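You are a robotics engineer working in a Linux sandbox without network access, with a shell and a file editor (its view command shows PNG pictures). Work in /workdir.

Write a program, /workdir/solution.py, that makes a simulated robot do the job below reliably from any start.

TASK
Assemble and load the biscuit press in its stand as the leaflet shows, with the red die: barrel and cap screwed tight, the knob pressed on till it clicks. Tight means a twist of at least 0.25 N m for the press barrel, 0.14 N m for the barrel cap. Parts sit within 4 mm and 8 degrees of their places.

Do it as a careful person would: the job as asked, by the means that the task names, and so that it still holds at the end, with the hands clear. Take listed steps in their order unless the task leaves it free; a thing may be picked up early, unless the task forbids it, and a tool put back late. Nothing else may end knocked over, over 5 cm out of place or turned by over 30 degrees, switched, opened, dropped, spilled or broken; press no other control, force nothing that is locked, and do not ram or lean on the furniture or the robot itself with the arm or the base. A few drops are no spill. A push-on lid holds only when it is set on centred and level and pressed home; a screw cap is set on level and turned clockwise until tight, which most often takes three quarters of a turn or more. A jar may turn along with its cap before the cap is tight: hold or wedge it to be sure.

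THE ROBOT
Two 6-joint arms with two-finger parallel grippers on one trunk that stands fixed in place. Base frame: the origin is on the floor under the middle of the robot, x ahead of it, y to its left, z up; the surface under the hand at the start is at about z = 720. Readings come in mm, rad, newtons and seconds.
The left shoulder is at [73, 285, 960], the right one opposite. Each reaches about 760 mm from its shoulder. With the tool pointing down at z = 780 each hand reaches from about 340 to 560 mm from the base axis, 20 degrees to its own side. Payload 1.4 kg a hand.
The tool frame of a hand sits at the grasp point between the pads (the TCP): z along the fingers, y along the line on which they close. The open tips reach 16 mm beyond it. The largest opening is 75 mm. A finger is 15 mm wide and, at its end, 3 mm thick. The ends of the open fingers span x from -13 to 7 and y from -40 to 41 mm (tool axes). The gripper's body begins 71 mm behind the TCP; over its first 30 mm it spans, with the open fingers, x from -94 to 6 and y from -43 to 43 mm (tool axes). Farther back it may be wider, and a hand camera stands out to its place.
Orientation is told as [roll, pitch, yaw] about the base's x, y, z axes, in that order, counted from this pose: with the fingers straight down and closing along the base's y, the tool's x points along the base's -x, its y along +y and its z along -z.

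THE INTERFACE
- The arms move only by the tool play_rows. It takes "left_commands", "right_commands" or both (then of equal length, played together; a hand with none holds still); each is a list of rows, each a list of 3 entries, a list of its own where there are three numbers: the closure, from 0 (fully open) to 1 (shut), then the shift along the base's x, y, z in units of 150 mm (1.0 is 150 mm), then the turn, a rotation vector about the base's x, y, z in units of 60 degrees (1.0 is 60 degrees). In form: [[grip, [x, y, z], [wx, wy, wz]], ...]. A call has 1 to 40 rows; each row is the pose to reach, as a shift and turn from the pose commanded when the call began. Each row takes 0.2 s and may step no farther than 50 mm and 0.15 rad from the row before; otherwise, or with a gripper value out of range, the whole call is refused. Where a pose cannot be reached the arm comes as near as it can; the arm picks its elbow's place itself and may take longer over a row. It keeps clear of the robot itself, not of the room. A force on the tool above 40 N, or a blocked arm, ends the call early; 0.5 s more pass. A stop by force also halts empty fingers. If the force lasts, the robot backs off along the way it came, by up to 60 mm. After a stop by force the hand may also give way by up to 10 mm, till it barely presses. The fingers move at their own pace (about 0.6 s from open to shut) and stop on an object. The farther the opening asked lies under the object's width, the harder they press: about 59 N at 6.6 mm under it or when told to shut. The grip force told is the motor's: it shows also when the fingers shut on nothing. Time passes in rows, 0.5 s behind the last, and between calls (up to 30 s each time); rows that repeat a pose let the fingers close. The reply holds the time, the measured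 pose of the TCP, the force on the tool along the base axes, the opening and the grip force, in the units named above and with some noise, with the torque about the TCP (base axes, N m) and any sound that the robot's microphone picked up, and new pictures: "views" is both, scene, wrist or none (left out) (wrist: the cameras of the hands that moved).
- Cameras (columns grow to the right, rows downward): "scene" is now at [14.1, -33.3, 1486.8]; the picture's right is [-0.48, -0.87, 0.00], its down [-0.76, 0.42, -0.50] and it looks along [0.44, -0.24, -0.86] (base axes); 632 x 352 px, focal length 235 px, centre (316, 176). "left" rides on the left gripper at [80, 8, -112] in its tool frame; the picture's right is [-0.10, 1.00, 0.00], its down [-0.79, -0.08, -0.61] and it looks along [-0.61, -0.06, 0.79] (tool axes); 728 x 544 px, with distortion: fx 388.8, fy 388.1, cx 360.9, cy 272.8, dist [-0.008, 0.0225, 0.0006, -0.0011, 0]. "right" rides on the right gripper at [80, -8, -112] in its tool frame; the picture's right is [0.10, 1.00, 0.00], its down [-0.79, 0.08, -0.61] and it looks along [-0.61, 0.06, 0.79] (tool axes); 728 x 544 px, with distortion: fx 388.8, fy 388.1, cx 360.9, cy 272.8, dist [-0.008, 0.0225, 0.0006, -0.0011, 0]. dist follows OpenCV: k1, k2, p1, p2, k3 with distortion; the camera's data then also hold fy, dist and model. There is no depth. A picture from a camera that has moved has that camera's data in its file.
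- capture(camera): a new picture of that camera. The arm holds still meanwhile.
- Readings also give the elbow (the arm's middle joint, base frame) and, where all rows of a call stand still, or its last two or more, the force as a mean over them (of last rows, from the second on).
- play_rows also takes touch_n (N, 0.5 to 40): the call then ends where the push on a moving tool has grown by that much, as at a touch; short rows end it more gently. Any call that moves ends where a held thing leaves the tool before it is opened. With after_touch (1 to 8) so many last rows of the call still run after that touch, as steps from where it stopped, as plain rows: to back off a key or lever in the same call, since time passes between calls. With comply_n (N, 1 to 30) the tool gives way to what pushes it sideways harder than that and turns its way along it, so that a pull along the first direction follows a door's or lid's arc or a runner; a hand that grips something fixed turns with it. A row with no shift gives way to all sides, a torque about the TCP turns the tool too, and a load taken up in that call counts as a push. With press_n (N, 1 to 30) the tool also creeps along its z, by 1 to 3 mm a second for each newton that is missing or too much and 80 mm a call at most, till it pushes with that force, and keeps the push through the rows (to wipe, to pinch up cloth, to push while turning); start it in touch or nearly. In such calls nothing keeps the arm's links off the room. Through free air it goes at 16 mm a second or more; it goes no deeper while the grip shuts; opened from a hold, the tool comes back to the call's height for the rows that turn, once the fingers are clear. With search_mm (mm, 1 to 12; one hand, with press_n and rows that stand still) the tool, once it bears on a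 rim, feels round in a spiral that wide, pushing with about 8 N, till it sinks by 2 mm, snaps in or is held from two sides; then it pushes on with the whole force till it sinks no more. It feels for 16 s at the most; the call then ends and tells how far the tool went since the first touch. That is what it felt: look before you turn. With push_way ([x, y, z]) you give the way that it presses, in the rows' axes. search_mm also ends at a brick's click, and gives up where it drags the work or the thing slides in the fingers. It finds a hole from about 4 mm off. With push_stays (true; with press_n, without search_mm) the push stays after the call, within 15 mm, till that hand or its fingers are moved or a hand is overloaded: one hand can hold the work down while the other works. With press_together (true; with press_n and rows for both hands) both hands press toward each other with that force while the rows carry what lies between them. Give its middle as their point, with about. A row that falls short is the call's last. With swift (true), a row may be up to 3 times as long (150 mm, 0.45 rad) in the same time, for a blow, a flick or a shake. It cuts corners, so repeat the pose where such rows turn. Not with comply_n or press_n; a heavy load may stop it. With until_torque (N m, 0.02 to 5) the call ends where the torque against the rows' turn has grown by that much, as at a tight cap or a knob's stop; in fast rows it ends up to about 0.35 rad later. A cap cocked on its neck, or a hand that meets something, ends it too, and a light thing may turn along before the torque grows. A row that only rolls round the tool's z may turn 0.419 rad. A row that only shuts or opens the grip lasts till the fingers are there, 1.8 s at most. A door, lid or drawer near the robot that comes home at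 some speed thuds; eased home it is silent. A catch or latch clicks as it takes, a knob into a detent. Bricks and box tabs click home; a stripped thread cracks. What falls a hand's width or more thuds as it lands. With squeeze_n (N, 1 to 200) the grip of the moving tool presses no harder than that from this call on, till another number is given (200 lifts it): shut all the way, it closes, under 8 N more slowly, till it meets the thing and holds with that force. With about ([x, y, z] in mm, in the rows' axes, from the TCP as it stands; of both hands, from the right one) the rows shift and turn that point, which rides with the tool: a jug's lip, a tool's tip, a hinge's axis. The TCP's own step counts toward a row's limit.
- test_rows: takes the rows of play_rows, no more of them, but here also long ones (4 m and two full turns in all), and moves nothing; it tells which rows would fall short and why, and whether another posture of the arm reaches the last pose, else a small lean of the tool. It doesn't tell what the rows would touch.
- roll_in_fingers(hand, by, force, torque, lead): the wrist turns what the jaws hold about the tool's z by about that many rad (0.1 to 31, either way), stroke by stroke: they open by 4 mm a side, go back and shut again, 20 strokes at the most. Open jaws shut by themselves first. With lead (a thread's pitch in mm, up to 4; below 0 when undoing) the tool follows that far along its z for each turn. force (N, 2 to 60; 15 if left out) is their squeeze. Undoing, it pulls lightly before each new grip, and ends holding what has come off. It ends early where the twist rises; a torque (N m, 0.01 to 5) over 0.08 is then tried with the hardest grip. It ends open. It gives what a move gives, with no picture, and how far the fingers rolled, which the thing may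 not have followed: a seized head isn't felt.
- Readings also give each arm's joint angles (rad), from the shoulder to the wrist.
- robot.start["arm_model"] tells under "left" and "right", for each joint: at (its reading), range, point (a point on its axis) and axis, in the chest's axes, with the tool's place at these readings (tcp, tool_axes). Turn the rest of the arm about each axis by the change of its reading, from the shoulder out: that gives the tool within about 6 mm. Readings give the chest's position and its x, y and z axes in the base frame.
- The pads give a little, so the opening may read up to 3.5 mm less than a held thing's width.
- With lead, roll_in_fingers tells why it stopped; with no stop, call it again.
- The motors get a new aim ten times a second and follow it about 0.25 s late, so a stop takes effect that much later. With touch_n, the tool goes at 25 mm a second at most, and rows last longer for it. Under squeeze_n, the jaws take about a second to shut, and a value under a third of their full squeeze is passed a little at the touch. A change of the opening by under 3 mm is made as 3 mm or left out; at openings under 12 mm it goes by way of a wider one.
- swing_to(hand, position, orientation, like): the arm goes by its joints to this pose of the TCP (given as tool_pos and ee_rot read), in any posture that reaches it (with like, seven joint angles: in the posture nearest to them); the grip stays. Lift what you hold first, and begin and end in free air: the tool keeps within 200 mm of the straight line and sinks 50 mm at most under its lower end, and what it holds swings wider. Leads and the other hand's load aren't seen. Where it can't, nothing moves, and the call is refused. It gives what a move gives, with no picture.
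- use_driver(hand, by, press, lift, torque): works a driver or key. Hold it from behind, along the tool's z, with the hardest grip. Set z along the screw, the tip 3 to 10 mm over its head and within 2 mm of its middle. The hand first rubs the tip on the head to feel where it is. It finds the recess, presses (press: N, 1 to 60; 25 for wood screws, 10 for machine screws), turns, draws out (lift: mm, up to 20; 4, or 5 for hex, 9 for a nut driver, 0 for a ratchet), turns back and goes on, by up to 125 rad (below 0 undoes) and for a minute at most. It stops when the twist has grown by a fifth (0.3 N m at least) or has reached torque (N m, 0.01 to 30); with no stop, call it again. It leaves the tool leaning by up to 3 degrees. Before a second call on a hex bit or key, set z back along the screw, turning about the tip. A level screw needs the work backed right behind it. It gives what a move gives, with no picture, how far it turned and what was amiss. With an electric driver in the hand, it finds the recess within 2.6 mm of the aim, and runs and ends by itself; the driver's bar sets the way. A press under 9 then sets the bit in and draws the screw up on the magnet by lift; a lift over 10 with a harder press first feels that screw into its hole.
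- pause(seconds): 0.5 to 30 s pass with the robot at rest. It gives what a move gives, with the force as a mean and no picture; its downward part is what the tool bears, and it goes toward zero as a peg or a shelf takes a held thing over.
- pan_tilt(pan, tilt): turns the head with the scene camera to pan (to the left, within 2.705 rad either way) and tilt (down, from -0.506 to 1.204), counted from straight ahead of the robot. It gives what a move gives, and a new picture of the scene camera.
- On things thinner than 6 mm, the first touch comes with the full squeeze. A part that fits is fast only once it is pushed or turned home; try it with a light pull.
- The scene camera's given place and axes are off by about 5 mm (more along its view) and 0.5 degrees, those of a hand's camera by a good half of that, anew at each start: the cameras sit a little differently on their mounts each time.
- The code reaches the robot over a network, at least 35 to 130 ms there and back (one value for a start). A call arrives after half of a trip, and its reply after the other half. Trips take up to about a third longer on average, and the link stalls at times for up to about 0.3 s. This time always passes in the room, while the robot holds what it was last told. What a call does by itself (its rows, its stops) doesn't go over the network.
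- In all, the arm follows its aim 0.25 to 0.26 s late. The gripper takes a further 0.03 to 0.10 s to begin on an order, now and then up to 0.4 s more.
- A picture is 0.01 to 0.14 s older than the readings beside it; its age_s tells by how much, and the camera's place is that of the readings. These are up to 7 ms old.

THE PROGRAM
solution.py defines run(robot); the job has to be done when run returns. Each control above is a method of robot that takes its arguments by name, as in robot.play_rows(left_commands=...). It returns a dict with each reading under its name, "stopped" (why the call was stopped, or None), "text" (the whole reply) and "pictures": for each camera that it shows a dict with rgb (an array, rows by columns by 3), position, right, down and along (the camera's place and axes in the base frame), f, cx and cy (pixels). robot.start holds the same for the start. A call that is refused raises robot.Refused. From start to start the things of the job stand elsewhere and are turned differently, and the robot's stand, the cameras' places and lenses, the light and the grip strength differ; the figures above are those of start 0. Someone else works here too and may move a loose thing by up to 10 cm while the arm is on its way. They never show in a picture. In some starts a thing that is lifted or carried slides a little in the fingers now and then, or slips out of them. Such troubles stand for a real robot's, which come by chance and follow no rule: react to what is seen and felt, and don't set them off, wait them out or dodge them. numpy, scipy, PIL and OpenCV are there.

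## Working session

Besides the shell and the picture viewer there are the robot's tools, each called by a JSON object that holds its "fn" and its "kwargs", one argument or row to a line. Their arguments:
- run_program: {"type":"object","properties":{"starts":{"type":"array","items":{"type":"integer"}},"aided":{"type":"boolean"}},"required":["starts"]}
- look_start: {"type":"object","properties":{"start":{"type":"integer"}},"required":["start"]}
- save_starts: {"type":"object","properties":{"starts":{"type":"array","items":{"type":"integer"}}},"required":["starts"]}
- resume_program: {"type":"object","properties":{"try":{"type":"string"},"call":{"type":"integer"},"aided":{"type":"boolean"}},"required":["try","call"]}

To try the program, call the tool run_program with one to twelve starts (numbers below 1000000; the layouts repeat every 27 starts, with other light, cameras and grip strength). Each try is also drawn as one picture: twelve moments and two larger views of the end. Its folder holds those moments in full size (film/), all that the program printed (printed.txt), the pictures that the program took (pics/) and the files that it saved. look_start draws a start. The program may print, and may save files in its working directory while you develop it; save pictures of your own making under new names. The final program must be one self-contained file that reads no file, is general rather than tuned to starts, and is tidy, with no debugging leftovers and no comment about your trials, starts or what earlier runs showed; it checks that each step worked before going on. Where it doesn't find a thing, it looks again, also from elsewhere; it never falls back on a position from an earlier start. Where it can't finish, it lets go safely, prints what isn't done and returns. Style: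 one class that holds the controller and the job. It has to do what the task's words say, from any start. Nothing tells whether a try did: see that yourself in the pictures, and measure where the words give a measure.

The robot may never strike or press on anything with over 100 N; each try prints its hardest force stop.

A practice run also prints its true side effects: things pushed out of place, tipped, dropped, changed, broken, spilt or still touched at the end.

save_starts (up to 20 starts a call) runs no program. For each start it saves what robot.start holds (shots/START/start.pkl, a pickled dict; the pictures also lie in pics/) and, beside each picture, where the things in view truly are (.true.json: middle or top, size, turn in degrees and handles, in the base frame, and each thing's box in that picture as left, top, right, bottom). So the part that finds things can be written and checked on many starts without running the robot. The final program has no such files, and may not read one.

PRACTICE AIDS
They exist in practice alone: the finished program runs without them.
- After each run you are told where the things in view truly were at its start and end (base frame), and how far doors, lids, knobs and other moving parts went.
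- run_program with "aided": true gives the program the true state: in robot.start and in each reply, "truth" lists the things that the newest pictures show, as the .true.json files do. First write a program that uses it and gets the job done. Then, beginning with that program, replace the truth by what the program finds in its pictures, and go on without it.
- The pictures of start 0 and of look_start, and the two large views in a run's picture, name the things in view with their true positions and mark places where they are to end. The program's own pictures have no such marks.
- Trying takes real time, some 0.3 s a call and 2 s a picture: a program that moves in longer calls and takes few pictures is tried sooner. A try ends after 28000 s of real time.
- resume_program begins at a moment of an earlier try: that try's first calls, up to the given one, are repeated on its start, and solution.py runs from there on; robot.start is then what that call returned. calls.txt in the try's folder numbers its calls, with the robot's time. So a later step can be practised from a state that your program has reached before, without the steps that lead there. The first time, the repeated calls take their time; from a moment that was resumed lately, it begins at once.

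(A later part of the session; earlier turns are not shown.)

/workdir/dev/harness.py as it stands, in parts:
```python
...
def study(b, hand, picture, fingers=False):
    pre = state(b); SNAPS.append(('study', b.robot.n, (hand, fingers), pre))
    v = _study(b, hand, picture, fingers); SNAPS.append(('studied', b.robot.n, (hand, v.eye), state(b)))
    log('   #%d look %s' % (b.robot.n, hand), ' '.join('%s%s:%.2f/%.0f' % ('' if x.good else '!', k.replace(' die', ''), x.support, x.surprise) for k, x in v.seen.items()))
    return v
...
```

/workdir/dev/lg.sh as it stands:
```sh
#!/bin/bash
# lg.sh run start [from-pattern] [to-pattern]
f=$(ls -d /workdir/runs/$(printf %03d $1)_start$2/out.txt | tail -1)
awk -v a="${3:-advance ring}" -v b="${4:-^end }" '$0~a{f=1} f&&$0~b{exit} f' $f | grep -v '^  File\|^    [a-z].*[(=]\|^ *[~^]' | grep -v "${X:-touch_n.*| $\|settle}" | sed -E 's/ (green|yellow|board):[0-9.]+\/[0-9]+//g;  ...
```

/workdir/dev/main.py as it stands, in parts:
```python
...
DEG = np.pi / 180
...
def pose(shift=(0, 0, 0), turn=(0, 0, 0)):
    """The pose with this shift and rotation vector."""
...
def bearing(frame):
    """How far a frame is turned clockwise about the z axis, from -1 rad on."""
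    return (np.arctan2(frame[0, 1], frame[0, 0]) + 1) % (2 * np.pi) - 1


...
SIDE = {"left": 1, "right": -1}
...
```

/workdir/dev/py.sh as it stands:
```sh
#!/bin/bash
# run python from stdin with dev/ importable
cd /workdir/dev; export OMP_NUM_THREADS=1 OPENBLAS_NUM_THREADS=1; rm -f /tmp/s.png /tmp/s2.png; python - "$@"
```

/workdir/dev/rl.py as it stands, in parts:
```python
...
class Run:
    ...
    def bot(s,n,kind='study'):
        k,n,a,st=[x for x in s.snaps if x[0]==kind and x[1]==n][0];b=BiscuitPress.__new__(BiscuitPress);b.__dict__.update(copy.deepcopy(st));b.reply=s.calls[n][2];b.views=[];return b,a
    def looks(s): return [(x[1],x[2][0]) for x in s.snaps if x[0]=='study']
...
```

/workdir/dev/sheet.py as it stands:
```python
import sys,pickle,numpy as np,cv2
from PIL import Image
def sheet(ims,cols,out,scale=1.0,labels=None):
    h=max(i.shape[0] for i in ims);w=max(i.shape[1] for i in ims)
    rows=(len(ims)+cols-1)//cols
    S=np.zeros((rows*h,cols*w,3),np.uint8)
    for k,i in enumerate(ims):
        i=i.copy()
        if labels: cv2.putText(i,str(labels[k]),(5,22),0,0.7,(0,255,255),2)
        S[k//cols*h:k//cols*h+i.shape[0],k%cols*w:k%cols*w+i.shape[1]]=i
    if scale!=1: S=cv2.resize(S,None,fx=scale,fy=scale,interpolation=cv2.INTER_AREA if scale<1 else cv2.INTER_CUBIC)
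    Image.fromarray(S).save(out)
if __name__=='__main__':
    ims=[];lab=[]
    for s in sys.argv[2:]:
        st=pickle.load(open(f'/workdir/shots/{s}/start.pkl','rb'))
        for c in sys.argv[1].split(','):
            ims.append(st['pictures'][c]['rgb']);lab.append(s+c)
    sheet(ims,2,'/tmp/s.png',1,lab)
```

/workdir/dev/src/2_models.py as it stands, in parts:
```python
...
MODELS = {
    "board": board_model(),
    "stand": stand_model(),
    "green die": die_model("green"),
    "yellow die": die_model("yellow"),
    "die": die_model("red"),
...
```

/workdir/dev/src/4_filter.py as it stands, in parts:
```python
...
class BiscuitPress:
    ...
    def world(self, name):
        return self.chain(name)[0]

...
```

```bash
cd /workdir/dev; cat > t_peck.py <<'E'
from rl import *
import re
TN={'stand':'press stand','ring':'winged nose ring','die':'flower die','barrel':'press barrel','dough':'dough log','plunger':'plunger','cap':'barrel cap','knob':'plunger knob'}
def pecks(run,start,name,which=0):
    r=Run(run,start);L=open(r.d+'/out.txt').read().split('\n');spans=[]
    for l in L:
        m=re.match(r'#(\d+) t\d+ insert (\w+) '+name,l)
        if m: a=int(m[1]);h=m[2]
        m=re.match(r'#(\d+) t\d+ enter \w+ '+name+r' \S+ \S+ -> (\w+)',l)
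        if m: spans.append((a,int(m[1]),h,m[2]))
    a,z,h,ok=spans[which];out=[]
    for n in range(a,z+1):
        if r.calls[n][1].get('views')=='wrist':
            b,_=r.bot(n,'studied');T={t['name']:t for t in r.calls[n][2]['truth']};Td={t['name']:t for t in r.calls[n-2][2]['truth']}
            S=b.world('stand');c=lambda k:(b.world(k)@pose(MODELS[k].centre))[:3,3]
            if TN[name] not in T or TN['stand'] not in T: continue
            bel=(c(name)-S[:3,3]);tr=np.array(T[TN[name]]['centre'])-T[TN['stand']]['centre']
            yb=(bearing(inv(S)@b.world(name))/DEG+90)%180-90;yt=(T[TN[name]]['yaw']-T[TN['stand']]['yaw']+90)%180-90
            dn=np.array(Td[TN[name]]['centre'])-T[TN['stand']]['centre'] if TN[name] in Td else np.zeros(3)
            out.append(np.r_[((tr-bel)@S[:3,:3])[:2],yt-yb,(dn@S[:3,:3])[:2],dn[2]+744,(Td[TN[name]]['yaw']-T[TN['stand']]['yaw']+90)%180-90,Td[TN[name]]['tilt']])
    out=np.array(out);v=(c(name)-b.world((h,'camera'))[:3,3])@S[:3,:3]
    print(run,start,h,ok,'sight',(v/norm(v)).round(2),'tool',(b.world(h)[:3,2]@S[:3,:3]).round(2),'n',len(out),'bias xy,yaw',out[2:,:3].mean(0).round(1) if len(out)>2 else out[:,:3].mean(0).round(1),'| down xy z yaw tilt',out[2:,3:].mean(0).round(1) if len(out)>2 else '', 'sd',out[2:,3:].std(0).round(1) if len(out)>2 else '')
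    return r,out
E
./py.sh <<'E'
from t_peck import *
for a in [(25,5,0),(28,18,0),(29,16,0),(29,16,1),(29,11,0),(29,52,0),(28,9,0),(28,9,1)]:
    try: r,o=pecks(a[0],a[1],'ring',a[2])
    except Exception as e: print(a,repr(e))
print(o.round(1))
for a in [(28,25,0),(29,52,0),(28,21,0)]: pecks(a[0],a[1],'die',a[2])
pecks(29,17,'dough')
E
grep -n "def ring_model" -A14 src/2_models.py | cut -c1-170
```

```text
25 5 right False sight [-0.5 -0.9 -0.2] tool [-0.4 -0.6 -0.7] n 18 bias xy,yaw [1.7 1.8 0.5] | down xy z yaw tilt [  1.1   1.6 770.6   0.4   1.3] sd [1.5 1.3 1.5 0.5 0.7]
28 18 left False sight [-0.5 -0.8 -0.5] tool [-0.2 -0.5 -0.8] n 18 bias xy,yaw [0.2 0.3 2.2] | down xy z yaw tilt [ -0.1   0.4 770.2   2.3   0.8] sd [1.2 1.6 1.  0.9 0.4]
29 16 right False sight [ 0.4  0.7 -0.6] tool [ 0.2  0.3 -0.9] n 18 bias xy,yaw [-0.4  0.5  0.3] | down xy z yaw tilt [ -0.3   0.6 770.1   0.1   0.8] sd [1.2 1.5 1.1 0.4 0.4]
29 16 right False sight [ 0.4  0.7 -0.6] tool [ 0.2  0.3 -0.9] n 18 bias xy,yaw [-0.4  0.7  0.3] | down xy z yaw tilt [ -0.2   0.7 770.1   0.2   0.7] sd [0.8 1.1 1.4 0.5 0.5]
29 11 left False sight [ 0.5 -0.6 -0.7] tool [ 0.2 -0.2 -1. ] n 18 bias xy,yaw [ 1.1 -1.5  0.2] | down xy z yaw tilt [  1.2  -1.3 770.1   0.2   0.4] sd [1.2 1.4 0.2 0.4 0.5]
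29 52 right True sight [ 0.3  0.7 -0.7] tool [ 0.1  0.2 -1. ] n 16 bias xy,yaw [-0.   0.2 -1. ] | down xy z yaw tilt [ -0.    0.6 771.6  -1.1   0.6] sd [1.  1.9 7.6 0.5 0.5]
28 9 right False sight [-0.4  0.6 -0.7] tool [-0.1  0.2 -1. ] n 18 bias xy,yaw [-0.1  1.3 -0.4] | down xy z yaw tilt [ -0.2   1.6 769.9  -0.3   0.3] sd [1.1 1.5 1.3 0.5 0.6]
28 9 right False sight [-0.5  0.5 -0.7] tool [-0.1  0.1 -1. ] n 18 bias xy,yaw [-1.   1.  -0.1] | down xy z yaw tilt [ -0.8   1.4 771.5  -0.3   0.6] sd [1.2 1.5 7.2 0.5 0.5]
[[  -4.2    0.6 -175.8   15.2  148.6  742.   -88.     0. ]
 [  -1.1    1.6   -1.6   15.9  147.2  764.   -88.     1. ]
 [  -0.6    1.2    0.1    0.9    3.6  799.    -1.     0. ]
 [  -1.6    1.1    0.    -0.5    2.   770.     0.     1. ]
 [  -1.5    1.1    0.1   -1.5    2.3  770.    -1.     0. ]
 [  -0.8    1.3   -0.2   -1.5    2.3  770.     0.     0. ]
 [  -0.7    1.7    0.1   -0.3    3.   770.     0.     0. ]
 [  -0.7    0.7    0.3   -2.     0.3  769.     0.     1. ]
 [  -1.2    0.7    0.    -0.8    1.   770.     0.     1. ]
 [  -1.     0.4    0.1   -1.     0.1  770.     0.     1. ]
 [  -0.6    1.    -1.1   -0.8    1.   770.    -1.     1. ]
 [  -1.     1.9   -1.3    0.4    1.8  770.    -1.     1. ]
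 [  -0.9    0.5    0.2   -1.     4.2  770.     0.     0. ]
 [  -0.8    0.7    0.2   -3.4    2.7  770.     0.     0. ]
 [  -1.     0.9   -0.1   -2.2   -0.7  770.     0.     1. ]
 [  -1.2    0.7   -0.    -1.2   -0.9  766.     0.     1. ]
 [  -1.     0.6   -0.2    1.9   -0.6  770.    -1.     0. ]
 [  -1.1    0.6    0.2   -0.    -0.1  770.     0.     1. ]]
28 25 right True sight [ 0.9  0.3 -0.3] tool [ 0.7  0.2 -0.7] n 10 bias xy,yaw [ 2.3  0.3 98.9] | down xy z yaw tilt [  2.3   0.3 774.1  54.    1. ] sd [2.3 1.2 2.  0.  0.5]
29 52 right True sight [ 1.   0.1 -0.3] tool [ 0.7  0.  -0.7] n 14 bias xy,yaw [ 2.8  0.1 65.1] | down xy z yaw tilt [  3.7   0.  774.8  35.    0.9] sd [1.6 1.1 2.3 0.  0.5]
28 21 left True sight [-0.1 -0.8 -0.6] tool [-0.  -0.4 -0.9] n 13 bias xy,yaw [ -0.5   0.2 -16.9] | down xy z yaw tilt [ -0.3   0.1 774.9  13.    0.5] sd [1.3 1.2 2.6 0.  0.5]
29 17 left True sight [ 0.1 -0.1 -1. ] tool [ 0.6 -0.3 -0.7] n 12 bias xy,yaw [11.6 -5.   5. ] | down xy z yaw tilt [ 11.6  -5.7 894.8  19.  155.3] sd [1.8 1.1 1.3 2.8 3.6]
75:def ring_model():
76-    wings = [rectangle(side * 28.5, side * 43.6, -3.7, 3.7) for side in (1, -1)]
77-    lines = [side for wing in wings for z in (0.3, 15.8) for side in outline(wing, z)[:3]]
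78-    lines += [((*corner, 0.3), (*corner, 15.8)) for wing in wings for corner in wing[1:3]]
79-    return model(circles=[(28.62, 24.3), (26.33, 24.3), (28.7, 0.3), (18, 5), (25.4, 5)], lines=2 * lines,
80-                 walls=[(29, 1, 23)], tubes=[(26.3, 28.6, 0.3, 24.3), (18, 28, 0.3, 5)],
81-                 hulls=[prism(wing, 0.3, 15.8) for wing in wings],
82-                 tints=[("steel", rings((27, 12), (20, 3)))], rests=(0, 90, 180),
83-                 lookalikes=spin(Z, np.arange(15, 180, 15) * DEG))
84-
85-
86-def die_model(colour):
87-    return model(circles=[(23.93, 7.9), (23.68, 0.75)], walls=[(24, 2, 6)], tubes=[(0, 23.7, 0, 7.9)],
88-                 tints=[(colour, rings((20, 6), (4, 8)))])
89-
```

```bash
cd /workdir/dev; W=170 X='bear\|squeeze\|in_place' ./lg.sh 29 25 "push_stand" | head -50; echo; W=170 X='bear\|squeeze\|in_place' ./lg.sh 29 52 "push_stand" | grep -n "push_stand\|click\|STOP" | head -20
```

```text
#921 t2147 push_stand [ 561.9 -180.7  729.6]
   #924 look right stand:0.59/2 cap:0.79/15 barrel:0.72/3 ring:0.76/7
   #932 look right stand:0.76/2 knob:0.89/1 cap:0.73/1 barrel:0.73/1 ring:0.78/2 plunger:0.67/0
   #934 look right stand:0.86/2 cap:0.88/1 barrel:0.74/0 ring:0.84/1 plunger:0.64/0
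#934 t2179 advance knob
#934 t2179 push_stand [ 581.3 -159.6  729.5]
   #936 look right stand:0.75/2 cap:0.70/2 barrel:0.86/3 ring:0.89/2
   #944 look right stand:0.80/1 knob:0.85/0 cap:0.90/1 barrel:0.73/1 ring:0.80/2 plunger:0.76/0
   #946 look right stand:0.82/1 cap:0.87/0 barrel:0.68/0 ring:0.76/1 plunger:0.53/0
#946 t2212 advance knob
#946 t2212 shift_plunger
   #948 look right cap:0.61/0 barrel:0.65/2 plunger:0.84/1
#960 t2236 check_seat right plunger 87.14
   #961 look right cap:0.82/0 plunger:0.51/1
#961 t2237 advance knob
#961 t2237 plan knob -> R{hand=right cost=4.81 spots=()} 1.0s
#961 t2237 pick knob R{hand=right cost=4.81 spots=()}
   #963 look right knob:0.80/2
   #965 look right knob:0.75/1
   #967 look right knob:0.61/2
   #974 look right knob:0.68/1
#974 t2261 advance knob
#974 t2261 insert right knob
   #977 look left cap:0.61/2 barrel:0.83/4 plunger:0.59/3
   #981 look left cap:0.67/3 barrel:0.83/2 !plunger:0.22/3
   #984 look left cap:0.76/7 barrel:0.76/0 plunger:0.48/4
#991 t2299 brace left [-9.2  9.2  6.9]<95 -> True 41.8s
   #993 look right knob:0.53/1 cap:0.75/1 plunger:0.80/11
   #996 look right knob:0.61/2 cap:0.60/0 barrel:0.89/0 plunger:0.88/1
   #1004 look right knob:0.63/1 cap:0.62/1 barrel:0.91/1 plunger:0.85/0
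   #1012 look right knob:0.66/0 cap:0.61/1 barrel:0.96/0 plunger:0.85/0
#1015 t2346 enter right knob 3.67 66.30 -> True 101.8s
   #1040 right 6 {} F [-0.8, -0.8, 1.9] M [-0.07, 0.06, 0.01] w 34.4 54.5 | stops so far: 1 STOP row 6 (right hand): the arm was blocked
#1041 t2372 click_on right -> False 70.4s
#1046 t2384 set_down right knob
   #1049 look right knob:0.75/0
   #1057 look right knob:0.93/0
#1057 t2406 advance knob
#1057 t2406 shift_plunger
   #1059 look right stand:0.36/0 cap:0.86/2 barrel:0.74/1 plunger:0.48/3
#1070 t2431 check_seat right plunger 88.17
   #1071 look right cap:0.97/2 plunger:0.45/0
#1071 t2432 advance knob
#1071 t2432 plan knob -> R{hand=right cost=6.79 spots=()} 1.0s
#1071 t2432 pick knob R{hand=right cost=6.79 spots=()}
   #1073 look right stand:0.75/6 knob:0.89/0
   #1075 look right knob:0.85/1
   #1077 look right knob:0.72/0
   #1082 look right knob:0.83/1
#1082 t2453 advance knob

1:#580 t1238 push_stand [ 562.  -180.6  729.2]
6:#592 t1270 push_stand [ 580.9 -160.1  729.1]
36:   #697 right 6 {} F [-2.5, -0.4, 0.1] M [0.05, -0.04, 0.07] w 34.3 55.0 | stops so far: 1 STOP row 6 (right hand): the arm was blocked
37:#698 t1451 click_on right -> False 84.2s
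88:#860 t1749 click_on right -> True 79.3s
92:#864 t1753 push_stand [ 562.  -346.8  729.2]
95:#873 t1783 push_stand [ 562.  -346.8  729.2]
106:#892 t1839 push_stand [ 562.  -346.8  729.2]
139:#953 t1980 push_stand [ 562.  -346.8  729.2]
168:#1011 t2105 push_stand [ 562.  -346.8  729.2]
172:#1023 t2136 push_stand [ 562.  -346.8  729.2]
176:#1035 t2168 push_stand [ 562.  -346.8  729.2]
180:#1046 t2197 push_stand [ 562.  -346.8  729.2]
184:#1058 t2228 push_stand [ 562.  -346.8  729.2]
188:#1069 t2258 push_stand [ 562.  -346.8  729.2]
192:#1080 t2287 push_stand [ 562.  -346.8  729.2]
196:#1091 t2316 push_stand [ 562.  -346.8  729.2]
200:#1103 t2348 push_stand [ 562.  -346.8  729.2]
204:#1114 t2377 push_stand [ 562.  -346.8  729.2]
208:#1126 t2409 push_stand [ 562.  -346.8  729.2]
```

```bash
cd /workdir/dev; ./py.sh <<'E'
from t_peck import *
def tr(x,*names):
    T={t['name']:t for t in x.get('truth',[])}
    return ' '.join('%s[%.0f %.0f %.0f y%.0f t%.0f]'%(n[:2],*T[TN[n]]['centre'],T[TN[n]]['yaw'],T[TN[n]]['tilt']) for n in names if TN[n] in T)
r=Run(29,52)
for i in [*range(583,590),*range(594,601),*range(866,873),*range(875,884)]:
    n,a,x=r.calls[i];h='right'
    print(i,n[:4],len(a.get('right_commands',[])),x[h+'_tool_pos'],x[h+'_ee_rot'],x[h+'_wrist_force'],tr(x,'stand','plunger'),x.get('stopped') or '')
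E
W=230 ./lg.sh 29 52 "push_stand" | grep "bear" | awk 'NR>=4 && NR<=21' | sed -E 's/M \[[^]]*\]//; s/dyaw [-0-9.]+//; s/st\[[^]]*\]//'
```

```text
583 play 1 [555.4, -411.8, 807.4] [0.22, -0.25, 0.291] [1.0, -0.2, -0.4] st[566 -344 744 y169 t0] pl[566 -344 862 y124 t0] 
584 play 8 [558.6, -413.0, 747.0] [0.218, -0.26, 0.295] [5.1, -1.2, 1.9] st[566 -344 744 y169 t0] pl[566 -344 862 y124 t0] 
585 play 9 [558.7, -413.2, 750.2] [0.218, -0.262, 0.297] [0.8, -1.3, -0.8] st[566 -344 744 y169 t0] pl[566 -344 862 y124 t0] 
586 play 32 [579.8, -292.9, 750.9] [0.03, -0.218, 0.257] [-3.4, -9.8, 2.4] st[585 -239 744 y172 t0] pl[585 -237 862 y128 t0] 
587 play 5 [566.8, -309.9, 749.1] [0.227, -0.26, 0.293] [-3.5, 0.7, 1.3] st[585 -239 744 y172 t0] pl[585 -239 862 y127 t0] 
588 play 7 [563.7, -310.7, 797.4] [0.232, -0.243, 0.291] [0.6, 1.1, -1.0] st[585 -239 744 y172 t0] pl[585 -239 862 y127 t0] 
589 play 22 [510.4, -259.7, 919.3] [-0.129, -0.143, 0.784] [-0.5, -0.5, -0.2] st[585 -239 744 y172 t0] pl[585 -239 862 y128 t0] 
594 play 1 [573.0, -304.6, 810.1] [0.515, 0.084, -0.963] [0.0, -0.2, 1.2] st[585 -239 744 y172 t0] pl[585 -239 862 y128 t0] 
595 play 8 [572.3, -306.2, 745.4] [0.509, 0.092, -0.967] [-1.3, 0.4, -0.1] st[585 -239 744 y172 t0] pl[585 -239 862 y128 t0] 
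596 play 9 [572.5, -306.3, 745.8] [0.511, 0.091, -0.969] [0.7, -0.1, 0.1] st[585 -239 744 y172 t0] pl[585 -239 862 y128 t0] 
597 play 18 [589.4, -259.5, 745.1] [0.436, -0.051, -1.073] [-0.6, -9.0, 1.0] st[598 -203 744 y174 t0] pl[598 -204 862 y129 t0] 
598 play 5 [576.9, -278.4, 748.1] [0.524, 0.086, -0.962] [3.5, -0.4, -1.0] st[598 -203 744 y174 t0] pl[598 -204 862 y129 t0] 
599 play 7 [573.6, -279.2, 800.8] [0.51, 0.1, -0.963] [3.7, -1.4, -1.8] st[598 -203 744 y174 t0] pl[598 -204 862 y129 t0] 
600 play 29 [522.7, -231.8, 913.2] [-0.114, -0.136, 0.829] [2.3, 0.2, 0.6] st[598 -203 744 y174 t0] pl[598 -204 862 y129 t0] 
866 play 1 [600.4, -128.0, 811.4] [0.464, -0.682, -1.435] [0.9, 0.6, 0.2] st[598 -203 744 y174 t0] pl[598 -203 862 y129 t0] 
867 play 8 [596.7, -126.8, 747.6] [0.454, -0.693, -1.42] [-5.9, -4.2, 1.1] st[598 -203 744 y174 t0] pl[598 -203 862 y129 t0] 
868 play 9 [598.6, -126.9, 748.4] [0.459, -0.686, -1.426] [0.8, -0.3, -0.1] st[598 -203 744 y174 t0] pl[598 -203 862 y129 t0] 
869 play 29 [602.6, -288.1, 787.0] [0.641, -0.656, -1.538] [1.4, 0.8, 6.5] st[598 -204 744 y174 t0] pl[489 -362 753 y-110 t98] 
870 play 9 [598.0, -262.0, 773.1] [0.574, -0.691, -1.513] [0.2, 0.3, 2.4] st[598 -204 744 y174 t0] pl[488 -361 752 y-177 t99] 
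871 play 7 [573.9, -264.2, 800.5] [0.431, -0.695, -1.419] [-0.3, -1.1, -0.6] st[598 -204 744 y174 t0] pl[494 -380 745 y-77 t99] 
872 play 26 [472.8, -349.7, 904.2] [-0.241, -0.278, 0.599] [0.9, -0.2, 0.4] st[598 -204 744 y174 t0] pl[482 -399 746 y-98 t100] 
875 play 1 [504.4, -353.3, 919.2] [-0.134, -0.147, 0.574] [-1.3, 1.1, -0.8] st[598 -204 744 y174 t0] pl[482 -399 746 y-98 t100] 
876 play 15 [513.8, -311.4, 919.2] [0.087, -0.171, -0.639] [5.9, 0.1, 1.0] st[598 -204 744 y174 t0] pl[482 -399 746 y-98 t100] 
877 play 1 [513.7, -310.9, 918.8] [0.087, -0.169, -0.639] [0.7, -0.1, -0.3] st[598 -204 744 y174 t0] pl[482 -399 746 y-98 t100] 
878 play 11 [281.2, -371.3, 1002.3] [-0.019, -0.014, -0.253] [1.4, 0.1, -0.1] st[598 -204 744 y174 t0] pl[482 -399 746 y-98 t100] 
879 play 0 [281.3, -371.3, 1002.2] [-0.017, -0.014, -0.253] [1.0, 0.3, -0.4] st[598 -204 744 y174 t0] pl[482 -399 746 y-98 t100] 
880 play 0 [281.3, -371.3, 1002.2] [-0.017, -0.014, -0.253] [0.6, 0.4, 1.0] st[598 -204 744 y174 t0] pl[482 -399 746 y-98 t100] 
881 play 0 [281.2, -371.3, 1002.2] [-0.017, -0.014, -0.253] [1.3, 0.3, 0.4] st[598 -204 744 y174 t0] pl[482 -399 746 y-98 t100] 
882 play 0 [281.2, -371.3, 1002.2] [-0.017, -0.014, -0.253] [1.3, 0.4, -0.2] st[598 -204 744 y174 t0] pl[482 -399 746 y-98 t100] 
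883 play 0 [281.1, -371.3, 1002.2] [-0.017, -0.012, -0.253] [0.2, -0.2, 0.7] st[598 -204 744 y174 t0] pl[482 -399 746 y-98 t100] 
      #629 bear 1.5 0.00 F [-0.5, -0.4, 2.5]  off [-0.2  0.   1.1] [-0.   0.1  0.1] z 909.1    kn[407 -19 744 y35 t0] pl[598 -202 866 y128 t2] 
      #630 bear 3.0 0.00 F [-0.7, -0.3, 3.1]  off [-0.3 -0.2  0.4] [0.  0.2 0.1] z 908.4    kn[407 -19 744 y35 t0] pl[598 -203 866 y128 t2] 
      #660 bear 1.5 0.00 F [-0.4, 0.6, 1.0]  off [-1.1  0.3 -0.2] [ 0.2  0.3 -0.1] z 872.9    kn[279 -369 987 y-30 t37] pl[598 -203 866 y128 t2] 
      #670 bear 3.0 0.00 F [-0.9, 0.4, 1.4]  off [-4.5 -1.2 -7.2] [-0.2  1.5 -0. ] z 926.5    kn[594 -203 913 y27 t2] pl[598 -203 866 y128 t1] 
      #671 bear 4.0 0.00 F [0.9, 1.0, 5.1]  off [-0.1 -0.8 -0.6] [-0.1 -0.   0. ] z 925.9    kn[594 -203 913 y27 t2] pl[598 -203 866 y128 t1] 
      #673 bear 6.5 0.00 F [-0.5, -0.3, 5.4]  off [-0.4 -0.2 -1.1] [ 0.  -0.   0.1] z 924.8    kn[594 -203 913 y27 t1] pl[598 -203 866 y128 t1] 
      #675 bear 9.0 0.00 F [-2.3, -0.3, 7.5]  off [-0.4 -0.2 -1.1] [ 0.1  0.1 -0.1] z 923.7    kn[594 -203 913 y28 t1] pl[598 -203 866 y128 t1] 
      #677 bear 11.5 0.00 F [-1.0, -0.1, 10.0]  off [-0.3  0.1 -0.7] [0.  0.3 0.1] z 923.0    kn[594 -203 913 y28 t2] pl[598 -203 866 y128 t1] 
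      #679 bear 14.0 0.00 F [-0.5, -0.1, 12.6]  off [-1.3 -0.3 -1. ] [0.1 0.2 0.1] z 922.1    kn[594 -203 913 y28 t1] pl[598 -203 866 y128 t1] 
      #681 bear 16.5 0.00 F [0.5, 0.9, 15.3]  off [-0.1 -0.7 -0.8] [ 0.1 -0.1  0.3] z 921.3    kn[594 -203 913 y28 t1] pl[598 -203 866 y128 t1] 
      #683 bear 19.0 0.00 F [0.3, 0.3, 18.2]  off [-0.7 -0.4 -1. ] [-0.1 -0.1 -0. ] z 920.3    kn[594 -203 913 y28 t1] pl[598 -203 865 y128 t1] 
      #685 bear 21.5 0.00 F [-1.2, -0.3, 19.1]  off [-1.5  0.1 -2.6] [0.1 0.4 0.1] z 917.6    kn[594 -203 913 y28 t1] pl[598 -203 865 y128 t1] 
      #687 bear 24.0 0.00 F [2.1, -0.7, 24.6]  off [-0.3 -0.3 -1. ] [ 0.2 -0.   0.1] z 916.7    kn[594 -203 913 y28 t1] pl[598 -203 865 y128 t1] 
      #689 bear 26.5 0.00 F [2.4, 0.5, 24.8]  off [-1.   0.1 -5.4] [0.1 0.4 0. ] z 911.3    kn[594 -203 913 y28 t1] pl[598 -203 865 y128 t1] 
      #691 bear 29.0 0.00 F [-1.9, -1.0, 28.2]  off [-0.1  0.6 -1.2] [0.2 0.  0.2] z 910.1    kn[594 -203 913 y28 t1] pl[598 -203 865 y128 t1] 
      #693 bear 31.5 0.00 F [-0.7, 0.1, 30.9]  off [-0.6  0.2 -0.7] [0.2 0.1 0.2] z 909.5    kn[594 -203 913 y28 t1] pl[598 -203 865 y128 t1] 
      #695 bear 34.0 0.00 F [-0.7, -0.1, 32.8]  off [ 0.1 -1.2 -1. ] [ 0.1  0.1 -0. ] z 908.5    kn[594 -203 913 y28 t2] pl[598 -202 865 y128 t1] 
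   #697 STOP STOP row 6 (right hand): the arm was blocked | bear < bear < click_on < send_home < insert < advance < advance < persist < run < body < run < _run_code < _run_module_a
```

```bash
cd /workdir/dev; grep -n "def stretch" -A5 src/1_geometry.py; grep -n "^JOINT_\|^SHOULDER" src/1_geometry.py | cut -c1-190; grep -n "def sag" -A8 src/1_geometry.py; ./py.sh <<'E'
from t_peck import *
r=Run(29,52)
b,_=r.bot(663) if any(x[1]==663 and x[0]=='study' for x in r.snaps) else (None,None)
print([n for n,h in r.looks() if 655<n<700])
for i in range(661,674):
    n,a,x=r.calls[i];h='right'
    if h+'_tool_pos' not in x: continue
    T={t['name']:t for t in x.get('truth',[])}
    print(i,len(a.get('right_commands',[])),x[h+'_tool_pos'],x[h+'_ee_rot'],np.round(x[h+'_joint angles'],3),x[h+'_wrist_force'],T['plunger knob']['centre'],T['plunger knob']['tilt'])
E
for s in "28 7" "28 21" "29 17" "29 20" "28 2" "28 9"; do echo $s: $(./lg.sh $s "advance knob" | grep "click_on\|STOP\|enter" | cut -d' ' -f3- | cut -c1-60 | tr '\n' ';'); done
```

```text
167:def stretch(joints):
168-    """From 0 to 1 as the elbow straightens; near full reach the readings are far less true."""
169-    return np.clip((0.95 - joints[..., 2]) / 0.6, 0, 1)
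170-
171-
172-def jacobian(hand, joints, point):
109:JOINT_OFFSETS = [(0, 0, 0), (20, 0, 0), (0, 0, 264), (245, 0, 60), (0, 0, -74), (0, 0, 0)]
110:JOINT_AXES = np.array([Z, Y, Y, Y, X, Z])
111:JOINT_ZEROS = np.array([0, 0, -np.pi / 2, -np.pi / 2, 0, 0])
112:JOINT_MIN = np.array([-2.0, -1.535, 0.35, -1.535, -1.535, -2.059])
113:JOINT_MAX = np.array([2.0, 2.059, 3.054, 1.535, 1.535, 2.059])
114:JOINT_FLEX = np.array([0, 0.04, 0.02, 0.45, 1.0, 0]) * DEG     # per N m of load
115:JOINT_GIVE = 1 / np.array([80, 80, 80, 10, 10, 10])             # of the motors, per N m
116:JOINT_FRICTION = np.array([0.17, 0.42, 0.28, 0.33, 0.22, 0.19]) * DEG     # how far a joint trails its aim
117:SHOULDER_PLAY = 0.12 * DEG
179:def sag(hand, joints):
180-    """How far the arm's own weight bends each joint beyond its reading."""
181-    frames, torque = joint_frames(hand, joints), np.zeros(np.shape(joints))
182-    for link, centre, mass in LINK_MASSES:
183-        centre = frames[link][..., :3, :] @ (*centre, 1)
184-        for j in range(1, link + 1):
185-            arm, axis = centre - frames[j][..., :3, 3], frames[j][..., :3, :3] @ JOINT_AXES[j]
186-            torque[..., j] += 9.81e-3 * mass * (arm[..., 0] * axis[..., 1] - arm[..., 1] * axis[..., 0])
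187-    return torque * JOINT_FLEX
[664, 667]
661 0 [279.5, -372.2, 1002.2] [-0.014, -0.007, -0.242] [-0.3  0.   0.   1.7  1.4  1.6 -0.1] [0.8, -0.1, 0.1] [279.0, -369.0, 987.0] 37
662 0 [279.5, -372.2, 1002.2] [-0.014, -0.007, -0.242] [-0.3  0.   0.   1.7  1.4  1.6 -0.1] [0.5, 0.2, -0.5] [279.0, -369.0, 987.0] 37
663 20 [595.6, -204.1, 972.2] [-0.054, -0.652, 0.733] [ 0.1  0.7  0.   1.   0.9  1.3 -0.5] [1.8, 0.5, 1.3] [599.0, -203.0, 958.0] 0
664 1 [595.6, -204.2, 972.0] [-0.053, -0.653, 0.733] [ 0.1  0.7  0.   1.   0.9  1.3 -0.5] [0.7, 0.0, -0.3] [599.0, -203.0, 958.0] 0
665 9 [594.4, -202.1, 946.1] [-0.04, -0.656, 0.731] [ 0.1  0.7  0.   1.1  0.8  1.2 -0.5] [-0.3, -0.7, -1.0] [597.0, -200.0, 932.0] 1
666 9 [594.1, -200.6, 947.0] [-0.044, -0.661, 0.74] [ 0.1  0.7  0.   1.1  0.8  1.2 -0.5] [-6.0, -1.1, -2.9] [598.0, -199.0, 933.0] 0
667 1 [594.5, -202.0, 947.5] [-0.044, -0.663, 0.738] [ 0.1  0.7  0.   1.1  0.8  1.2 -0.5] [-0.2, -0.6, -0.2] [598.0, -199.0, 933.0] 0
668 9 [595.6, -203.7, 943.0] [-0.045, -0.656, 0.73] [ 0.1  0.7  0.   1.1  0.8  1.3 -0.5] [-1.4, -0.2, 0.5] [599.0, -202.0, 929.0] 0
669 5 [595.6, -204.6, 934.2] [-0.047, -0.654, 0.733] [ 0.1  0.7  0.   1.1  0.7  1.3 -0.5] [0.1, 0.1, -0.1] [598.0, -202.0, 920.0] 0
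670 6 [591.2, -205.6, 927.3] [-0.029, -0.636, 0.723] [ 0.1  0.7  0.   1.1  0.7  1.3 -0.5] [-0.9, 0.4, 1.4] [594.0, -203.0, 913.0] 2
671 6 [591.2, -206.7, 926.7] [-0.031, -0.635, 0.724] [ 0.1  0.7  0.   1.1  0.7  1.3 -0.5] [0.9, 1.0, 5.1] [594.0, -203.0, 913.0] 2
673 6 [590.8, -206.9, 925.6] [-0.031, -0.635, 0.726] [ 0.1  0.7  0.   1.1  0.7  1.2 -0.5] [-0.5, -0.3, 5.4] [594.0, -203.0, 913.0] 1
28 7: enter left knob 5.24 66.30 -> True 36.3s; #721 left 6 {} F [-4.1, 2.0, -1.4] M [-0.04, -0.08, -0.05] ; #721 STOP STOP row 6 (left hand): the arm was blocked | bea;click_on left -> False 68.1s;enter right knob 3.67 66.30 -> True 37.7s; #859 right 6 {} F [-5.8, -2.7, -0.1] M [0.03, -0.06, -0.03]; #859 STOP STOP row 6 (right hand): the arm was blocked | be;click_on right -> False 56.7s;enter left knob 2.62 66.30 -> True 29.8s; #936 left 6 {} F [-2.1, 2.9, 0.8] M [-0.05, -0.06, 0.07] w ; #936 STOP STOP row 6 (left hand): the arm was blocked | bea;click_on left -> False 56.1s;enter left knob 2.88 66.30 -> True 20.0s;click_on left -> True 60.5s;
28 21: enter right knob 6.02 66.30 -> True 419.0s;click_on right -> True 72.4s;
29 17: enter right knob 4.97 66.30 -> True 130.6s;click_on right -> True 73.4s;
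29 20: enter right knob 2.36 66.30 -> True 38.2s;click_on right -> True 79.9s;
28 2: enter left knob 2.62 66.30 -> True 29.4s;click_on left -> True 96.3s;
28 9: enter right knob 5.50 66.30 -> True 18.4s;click_on right -> True 65.5s;
```

```bash
cd /workdir/dev; ./py.sh <<'E'
from t_peck import *
for run,start,a,z in ((29,52,604,668),(28,7,660,945)):
    r=Run(run,start);print(run,start)
    ev={}
    for l in open(r.d+'/out.txt'):
        m=re.match(r'#(\d+) t\d+ (shift_plunger|check_seat|brace|enter|click_on|set_down)(.*)',l)
        if m: ev.setdefault(int(m[1]),[]).append(m[2]+m[3][-14:].replace('\n',''))
    for n in range(a,z):
        if n in ev: print('   ',n,ev[n])
        if r.calls[n][1].get('views')=='wrist':
            b,_=r.bot(n,'studied');T={t['name']:t for t in r.calls[n][2]['truth']}
            if 'plunger' not in T: continue
            l=[l for l in open(r.d+'/out.txt') if '#%d look'%n in l][0];m=re.search(r'!?plunger:\S+',l)
            if not m: continue
            c=lambda k:(b.world(k)@pose(MODELS[k].centre))[:3,3]
            print(n,l.split()[2][0],m[0],'bel %.1f true %.0f'%(c('plunger')[2],T['plunger']['centre'][2]), 'knob bel-true',(c('knob')-c('plunger')-np.array(T['plunger knob']['centre'])+T['plunger']['centre']).round(1) if 'plunger knob' in T and b.parents['knob'] in SIDE else '')
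E
```

```text
29 52
605 r plunger:0.79/1 bel 861.8 true 862 knob bel-true 
    618 ['check_seat plunger 88.71']
    619 ['shift_plunger']
619 r plunger:0.38/1 bel 881.2 true 866 knob bel-true 
621 r plunger:0.55/0 bel 881.1 true 866 knob bel-true 
    633 ['check_seat plunger 86.88']
634 r plunger:0.39/3 bel 879.3 true 866 knob bel-true 
648 l plunger:0.39/0 bel 879.5 true 866 knob bel-true [ -0.6   0.8 -12.2]
652 l plunger:0.35/0 bel 879.5 true 866 knob bel-true [ -1.4   0.4 -11.9]
655 l plunger:0.47/1 bel 878.7 true 866 knob bel-true [ -1.6   0.3 -11.1]
    662 ['brace -> True 48.4s']
664 r plunger:0.49/0 bel 878.5 true 866 knob bel-true [ -0.4  -1.6 -12.8]
667 r plunger:0.44/0 bel 878.6 true 866 knob bel-true [ -0.8  -1.7 -11.9]
28 7
    661 ['check_seat plunger 89.42']
    662 ['shift_plunger']
662 r plunger:0.66/2 bel 882.7 true 868 knob bel-true [ -2.8  -1.7 -14.2]
664 r plunger:0.67/0 bel 882.8 true 868 knob bel-true [ -2.9  -1.8 -14.3]
    675 ['check_seat plunger 83.37']
676 r plunger:0.54/5 bel 878.4 true 863 knob bel-true [ -1.8  -2.2 -14.9]
678 r plunger:0.57/0 bel 878.7 true 863 knob bel-true [ -2.   -2.3 -15.2]
681 r plunger:0.42/0 bel 878.8 true 863 knob bel-true [ -2.   -2.3 -15.3]
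684 r plunger:0.48/0 bel 878.6 true 863 knob bel-true [ -2.   -2.1 -15.1]
    689 ['brace -> True 33.6s']
691 l !plunger:0.32/2 bel 878.6 true 862 knob bel-true [ -0.5   0.1 -16.6]
694 l plunger:0.47/2 bel 877.8 true 862 knob bel-true [ -0.6   1.  -16. ]
    700 ['enter -> True 36.3s']
    722 ['click_on-> False 68.1s']
    727 ['set_down left knob']
754 l plunger:0.41/1 bel 875.3 true 863 knob bel-true [  2.5   0.9 -12.7]
757 l plunger:0.54/1 bel 874.4 true 863 knob bel-true [  2.2   0.6 -11.8]
761 l plunger:0.54/3 bel 872.5 true 863 knob bel-true [ 1.8  0.5 -9.9]
    765 ['brace-> False 44.3s']
    769 ['shift_plunger']
771 l plunger:0.63/2 bel 871.6 true 862 knob bel-true [ 0.6 -0.1 -9.9]
    782 ['check_seat plunger 86.77']
783 l plunger:0.47/0 bel 878.8 true 866 knob bel-true [  0.6  -1.1 -13.1]
785 l plunger:0.38/3 bel 873.8 true 866 knob bel-true [ 1.1 -0.8 -8.2]
788 l plunger:0.53/0 bel 873.3 true 866 knob bel-true [ 1.  -0.9 -7.6]
792 l plunger:0.62/1 bel 873.4 true 866 knob bel-true [ 0.8 -0.9 -7.7]
    797 ['brace-> False 36.8s']
    801 ['shift_plunger']
803 l plunger:0.69/0 bel 873.3 true 866 knob bel-true [ 1.8 -1.  -7.5]
    815 ['check_seat plunger 87.41']
816 l plunger:0.50/1 bel 879.7 true 869 knob bel-true [  1.2   0.2 -11.7]
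818 l plunger:0.45/2 bel 880.7 true 869 knob bel-true [  2.3   0.4 -12.7]
822 l plunger:0.59/1 bel 877.2 true 869 knob bel-true [ 2.2  0.1 -9.2]
825 l plunger:0.62/1 bel 877.3 true 869 knob bel-true [ 2.   0.  -9.2]
    831 ['brace -> True 41.1s']
833 r plunger:0.58/0 bel 877.3 true 869 knob bel-true [-0.6 -1.1 -9.4]
836 r plunger:0.56/0 bel 877.1 true 869 knob bel-true [-0.4 -1.2 -8.6]
    842 ['enter -> True 37.7s']
    860 ['click_on-> False 56.7s']
    865 ['set_down right knob']
879 l plunger:0.56/0 bel 877.0 true 870 knob bel-true 
893 r plunger:0.68/0 bel 877.5 true 870 knob bel-true [-3.3 -2.9 -5.6]
896 r plunger:0.57/0 bel 878.2 true 870 knob bel-true [-3.3 -2.8 -6.2]
899 r plunger:0.47/0 bel 878.0 true 870 knob bel-true [-3.2 -2.7 -5.9]
    906 ['brace -> True 43.1s']
908 l plunger:0.50/0 bel 877.8 true 869 knob bel-true [-2.6 -0.  -9.9]
911 l plunger:0.67/1 bel 877.2 true 869 knob bel-true [-3.3 -0.1 -7.9]
    917 ['enter -> True 29.8s']
    937 ['click_on-> False 56.1s']
    942 ['set_down left knob']
```

```bash
cd /workdir/dev; ./py.sh <<'E'
from t_peck import *
import glob
for d in sorted(glob.glob('../runs/02[4589]_start*')):
    try: r=Run(d)
    except Exception as e: continue
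    L=open(d+'/out.txt').read().split('\n')
    s=[int(m[1]) for l in L if (m:=re.match(r'#(\d+) t\d+ shift_plunger',l))]
    br=[int(m[1]) for l in L if (m:=re.match(r'#(\d+) t\d+ brace',l))]
    ck=[m[1][0] for l in L if (m:=re.match(r'#\d+ t\d+ click_on \w+ -> (\w+)',l))]
    if not s or not br: continue
    out=[];last=None
    for n in range(s[0],min(s[0]+18,br[0])):
        x=r.calls[n][2];T={t['name']:t for t in x.get('truth',[])}
        if 'plunger' in T:
            w=min(x.get('left_gripper_width',99),x.get('right_gripper_width',99))
            v='%.0f%s'%(T['plunger']['centre'][2]-862,'g' if w<12 else '')
            if v!=last: out.append(v)
            last=v
    T={t['name']:t for t in r.calls[br[0]][2].get('truth',[])}
    print(d[8:],' '.join(out),'| brace',T.get('plunger',{}).get('centre',[0,0,862])[2]-862,'n shift',len(s),''.join(ck[:6]))
E
```

```text
024_start0 0 0g 10g 13g 15g 18g 18 | brace 18.0 n shift 1 T
024_start15 0 0g 7g 10g 13g 16g 16 | brace 16.0 n shift 3 
024_start22 0 0g 9g 12g 16g 16 | brace 16.0 n shift 1 T
025_start10 0 0g 8g 11g 13g 16g 15g 15 | brace 15.0 n shift 1 T
025_start15 0 0g 10g 12g 16g 16 | brace 16.0 n shift 1 T
025_start17 0 0g 10g 13g 18g 17g 17 | brace 17.0 n shift 1 T
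025_start19 0 0g 7g 11g 15g 18g 18 | brace 18.0 n shift 1 T
025_start6 0 0g 5g 9g 13g 18g 17g 17 | brace 17.0 n shift 1 T
028_start1 0 0g 10g 13g 14g 16g 16 | brace 16.0 n shift 1 T
028_start18 0 0g 7g 10g 14g 17g 15g 10 | brace 8.0 n shift 5 FT
028_start2 1 1g 5g 7g 9g 13g 21g 19g 14 11 | brace 8.0 n shift 3 T
028_start21 0 0g 11g 14g 18g 18 | brace 18.0 n shift 1 T
028_start4 0 0g 9g 12g 13g 17g 16g 9 | brace 8.0 n shift 1 T
028_start7 0 0g 4g 5g 8g 16g 15g 8 | brace 8.0 n shift 12 FFFT
028_start9 2 1g 11g 12g 14g 17g 17 | brace 17.0 n shift 1 T
029_start12 1 1g 10g 11g 14g 18g 18 | brace 18.0 n shift 1 T
029_start14 0 0g 9g 13g 14g 15g 19g 18g 18 | brace 16.0 n shift 2 T
029_start17 0 0g 13g 15g 18g 18 | brace 18.0 n shift 1 T
029_start20 0 0g 9g 13g 16g 16 | brace 16.0 n shift 1 T
029_start25 0 0g 5g 6g 8g 16g 8g 5 | brace 5.0 n shift 19 FF
029_start52 0 0g 6g 8g 10g 18g 16g 8 4 | brace 4.0 n shift 6 FT
```

```bash
cd /workdir/dev; ./py.sh <<'E'
from t_peck import *
for run,start in ((29,52),(28,7),(28,4),(29,20)):
    r=Run(run,start);L=open(r.d+'/out.txt').read().split('\n')
    s=[int(m[1]) for l in L if (m:=re.match(r'#(\d+) t\d+ shift_plunger',l))][0];print(run,start)
    for n in range(s+5,s+16):
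        x=r.calls[n][2];T={t['name']:t for t in x.get('truth',[])}
        if 'left_gripper_width' not in x: continue
        h=min(SIDE,key=lambda h:x[h+'_gripper_width'])
        print(' ',n,'w%.0f'%x[h+'_gripper_width'],'z%.1f'%x[h+'_tool_pos'][2],'Fz',x[h+'_wrist_force'][2],' '.join('%s %.0f t%d'%(k[:2],T[TN[k]]['centre'][2],T[TN[k]]['tilt']) for k in ('plunger','cap','barrel','ring','stand') if TN[k] in T))
        if r.calls[n][1].get('views'): break
E
```

```text
29 52
  608 w34 z892.5 Fz 0.6 pl 862 t0 ca 857 t0 ba 809 t0 ri 758 t0 st 744 t0
  609 w34 z891.1 Fz 0.6 pl 862 t0 ca 857 t0 ba 809 t0 ri 758 t0 st 744 t0
  610 w9 z890.4 Fz 0.6 pl 862 t1 ca 857 t0 ba 809 t0 ri 758 t0 st 744 t0
  611 w9 z890.2 Fz -0.4 pl 862 t1 ca 857 t0 ba 809 t0 ri 758 t0 st 744 t0
  612 w9 z897.4 Fz -4.3 pl 868 t1 ca 862 t1 ba 814 t1 ri 763 t1 st 744 t0
  613 w9 z899.2 Fz -4.0 pl 870 t1 ca 864 t1 ba 816 t1 ri 765 t1 st 744 t0
  614 w9 z901.5 Fz -4.1 pl 872 t1 ca 865 t1 ba 817 t1 ri 766 t1 st 744 t0
  615 w9 z909.8 Fz -4.1 pl 880 t1 ca 870 t2 ba 823 t2 ri 772 t2 st 744 t0
  616 w9 z906.9 Fz -0.6 pl 878 t1 ca 868 t2 ba 821 t2 ri 770 t2 st 744 t0
  617 w34 z906.7 Fz 0.0 pl 870 t8 ca 861 t9 ba 813 t9 ri 763 t9 st 744 t0
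  618 w34 z964.9 Fz -1.3 pl 866 t1 ca 857 t0 ba 809 t0 ri 758 t0 st 744 t0
28 7
  495 w34 z897.6 Fz 0.2 pl 862 t0 ca 857 t0 ba 809 t0 ri 758 t0 st 744 t0
  496 w34 z898.1 Fz 0.1 pl 862 t0 ca 857 t0 ba 809 t0 ri 758 t0 st 744 t0
  497 w9 z898.0 Fz 0.5 pl 862 t1 ca 857 t0 ba 809 t0 ri 758 t0 st 744 t0
  498 w9 z897.9 Fz -0.3 pl 862 t1 ca 857 t0 ba 809 t0 ri 758 t0 st 744 t0
  499 w9 z903.1 Fz -3.3 pl 866 t1 ca 860 t2 ba 812 t2 ri 761 t2 st 744 t0
  500 w9 z904.0 Fz -4.2 pl 867 t2 ca 860 t2 ba 812 t2 ri 761 t2 st 744 t0
  501 w9 z907.8 Fz -4.5 pl 870 t1 ca 861 t2 ba 813 t2 ri 762 t1 st 744 t0
  502 w9 z915.6 Fz -4.5 pl 878 t1 ca 865 t2 ba 817 t2 ri 767 t2 st 744 t0
  503 w9 z913.0 Fz -0.5 pl 877 t0 ca 863 t2 ba 816 t2 ri 765 t2 st 744 t0
  504 w34 z914.0 Fz -0.5 pl 870 t2 ca 857 t0 ba 809 t0 ri 758 t0 st 744 t0
  505 w34 z979.7 Fz -0.6 pl 870 t2 ca 857 t0 ba 809 t0 ri 758 t0 st 744 t0
28 4
  536 w34 z897.1 Fz -0.3 pl 862 t0 ca 857 t0 ba 809 t0 ri 758 t0 st 744 t0
  537 w9 z897.1 Fz -0.7 pl 862 t1 ca 857 t0 ba 809 t0 ri 758 t0 st 744 t0
  538 w9 z897.1 Fz 0.2 pl 862 t1 ca 857 t0 ba 809 t0 ri 758 t0 st 744 t0
  539 w9 z906.5 Fz -3.7 pl 871 t1 ca 864 t1 ba 817 t1 ri 766 t1 st 744 t0
  540 w9 z909.2 Fz -4.0 pl 874 t1 ca 865 t0 ba 817 t0 ri 766 t0 st 744 t0
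  541 w9 z911.1 Fz -2.3 pl 875 t1 ca 865 t0 ba 817 t0 ri 766 t0 st 744 t0
  542 w9 z914.9 Fz -3.9 pl 879 t1 ca 865 t0 ba 817 t0 ri 766 t0 st 744 t0
  543 w9 z913.5 Fz 1.0 pl 878 t1 ca 864 t2 ba 816 t2 ri 765 t2 st 744 t0
  544 w34 z913.2 Fz 0.4 pl 871 t2 ca 857 t0 ba 809 t0 ri 758 t0 st 744 t0
  545 w34 z975.8 Fz -1.6 pl 871 t2 ca 857 t0 ba 809 t0 ri 758 t0 st 744 t0
  546 w34 z976.0 Fz -0.5 pl 871 t2 ca 857 t0 ba 809 t0 ri 758 t0 st 744 t0
29 20
  453 w34 z895.7 Fz 0.5 pl 862 t0 ca 857 t0 ba 809 t0 ri 758 t0 st 744 t0
  454 w34 z896.7 Fz -0.3 pl 862 t0 ca 857 t0 ba 809 t0 ri 758 t0 st 744 t0
  455 w9 z898.2 Fz 0.7 pl 862 t1 ca 857 t0 ba 809 t0 ri 758 t0 st 744 t0
  456 w9 z897.9 Fz 0.0 pl 862 t1 ca 857 t0 ba 809 t0 ri 758 t0 st 744 t0
  457 w9 z908.0 Fz -2.3 pl 871 t1 ca 857 t1 ba 810 t1 ri 759 t1 st 744 t0
  458 w9 z911.4 Fz -2.7 pl 875 t1 ca 857 t0 ba 809 t0 ri 758 t0 st 744 t0
  459 w9 z915.0 Fz -2.3 pl 878 t1 ca 857 t0 ba 809 t0 ri 758 t0 st 744 t0
  460 w9 z913.3 Fz -2.0 pl 878 t1 ca 857 t0 ba 809 t0 ri 758 t0 st 744 t0
  461 w34 z912.8 Fz -0.8 pl 878 t1 ca 857 t0 ba 809 t0 ri 758 t0 st 744 t0
  462 w34 z975.3 Fz -1.0 pl 878 t1 ca 857 t0 ba 809 t0 ri 758 t0 st 744 t0
  463 w34 z975.2 Fz -0.3 pl 878 t1 ca 857 t0 ba 809 t0 ri 758 t0 st 744 t0
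```

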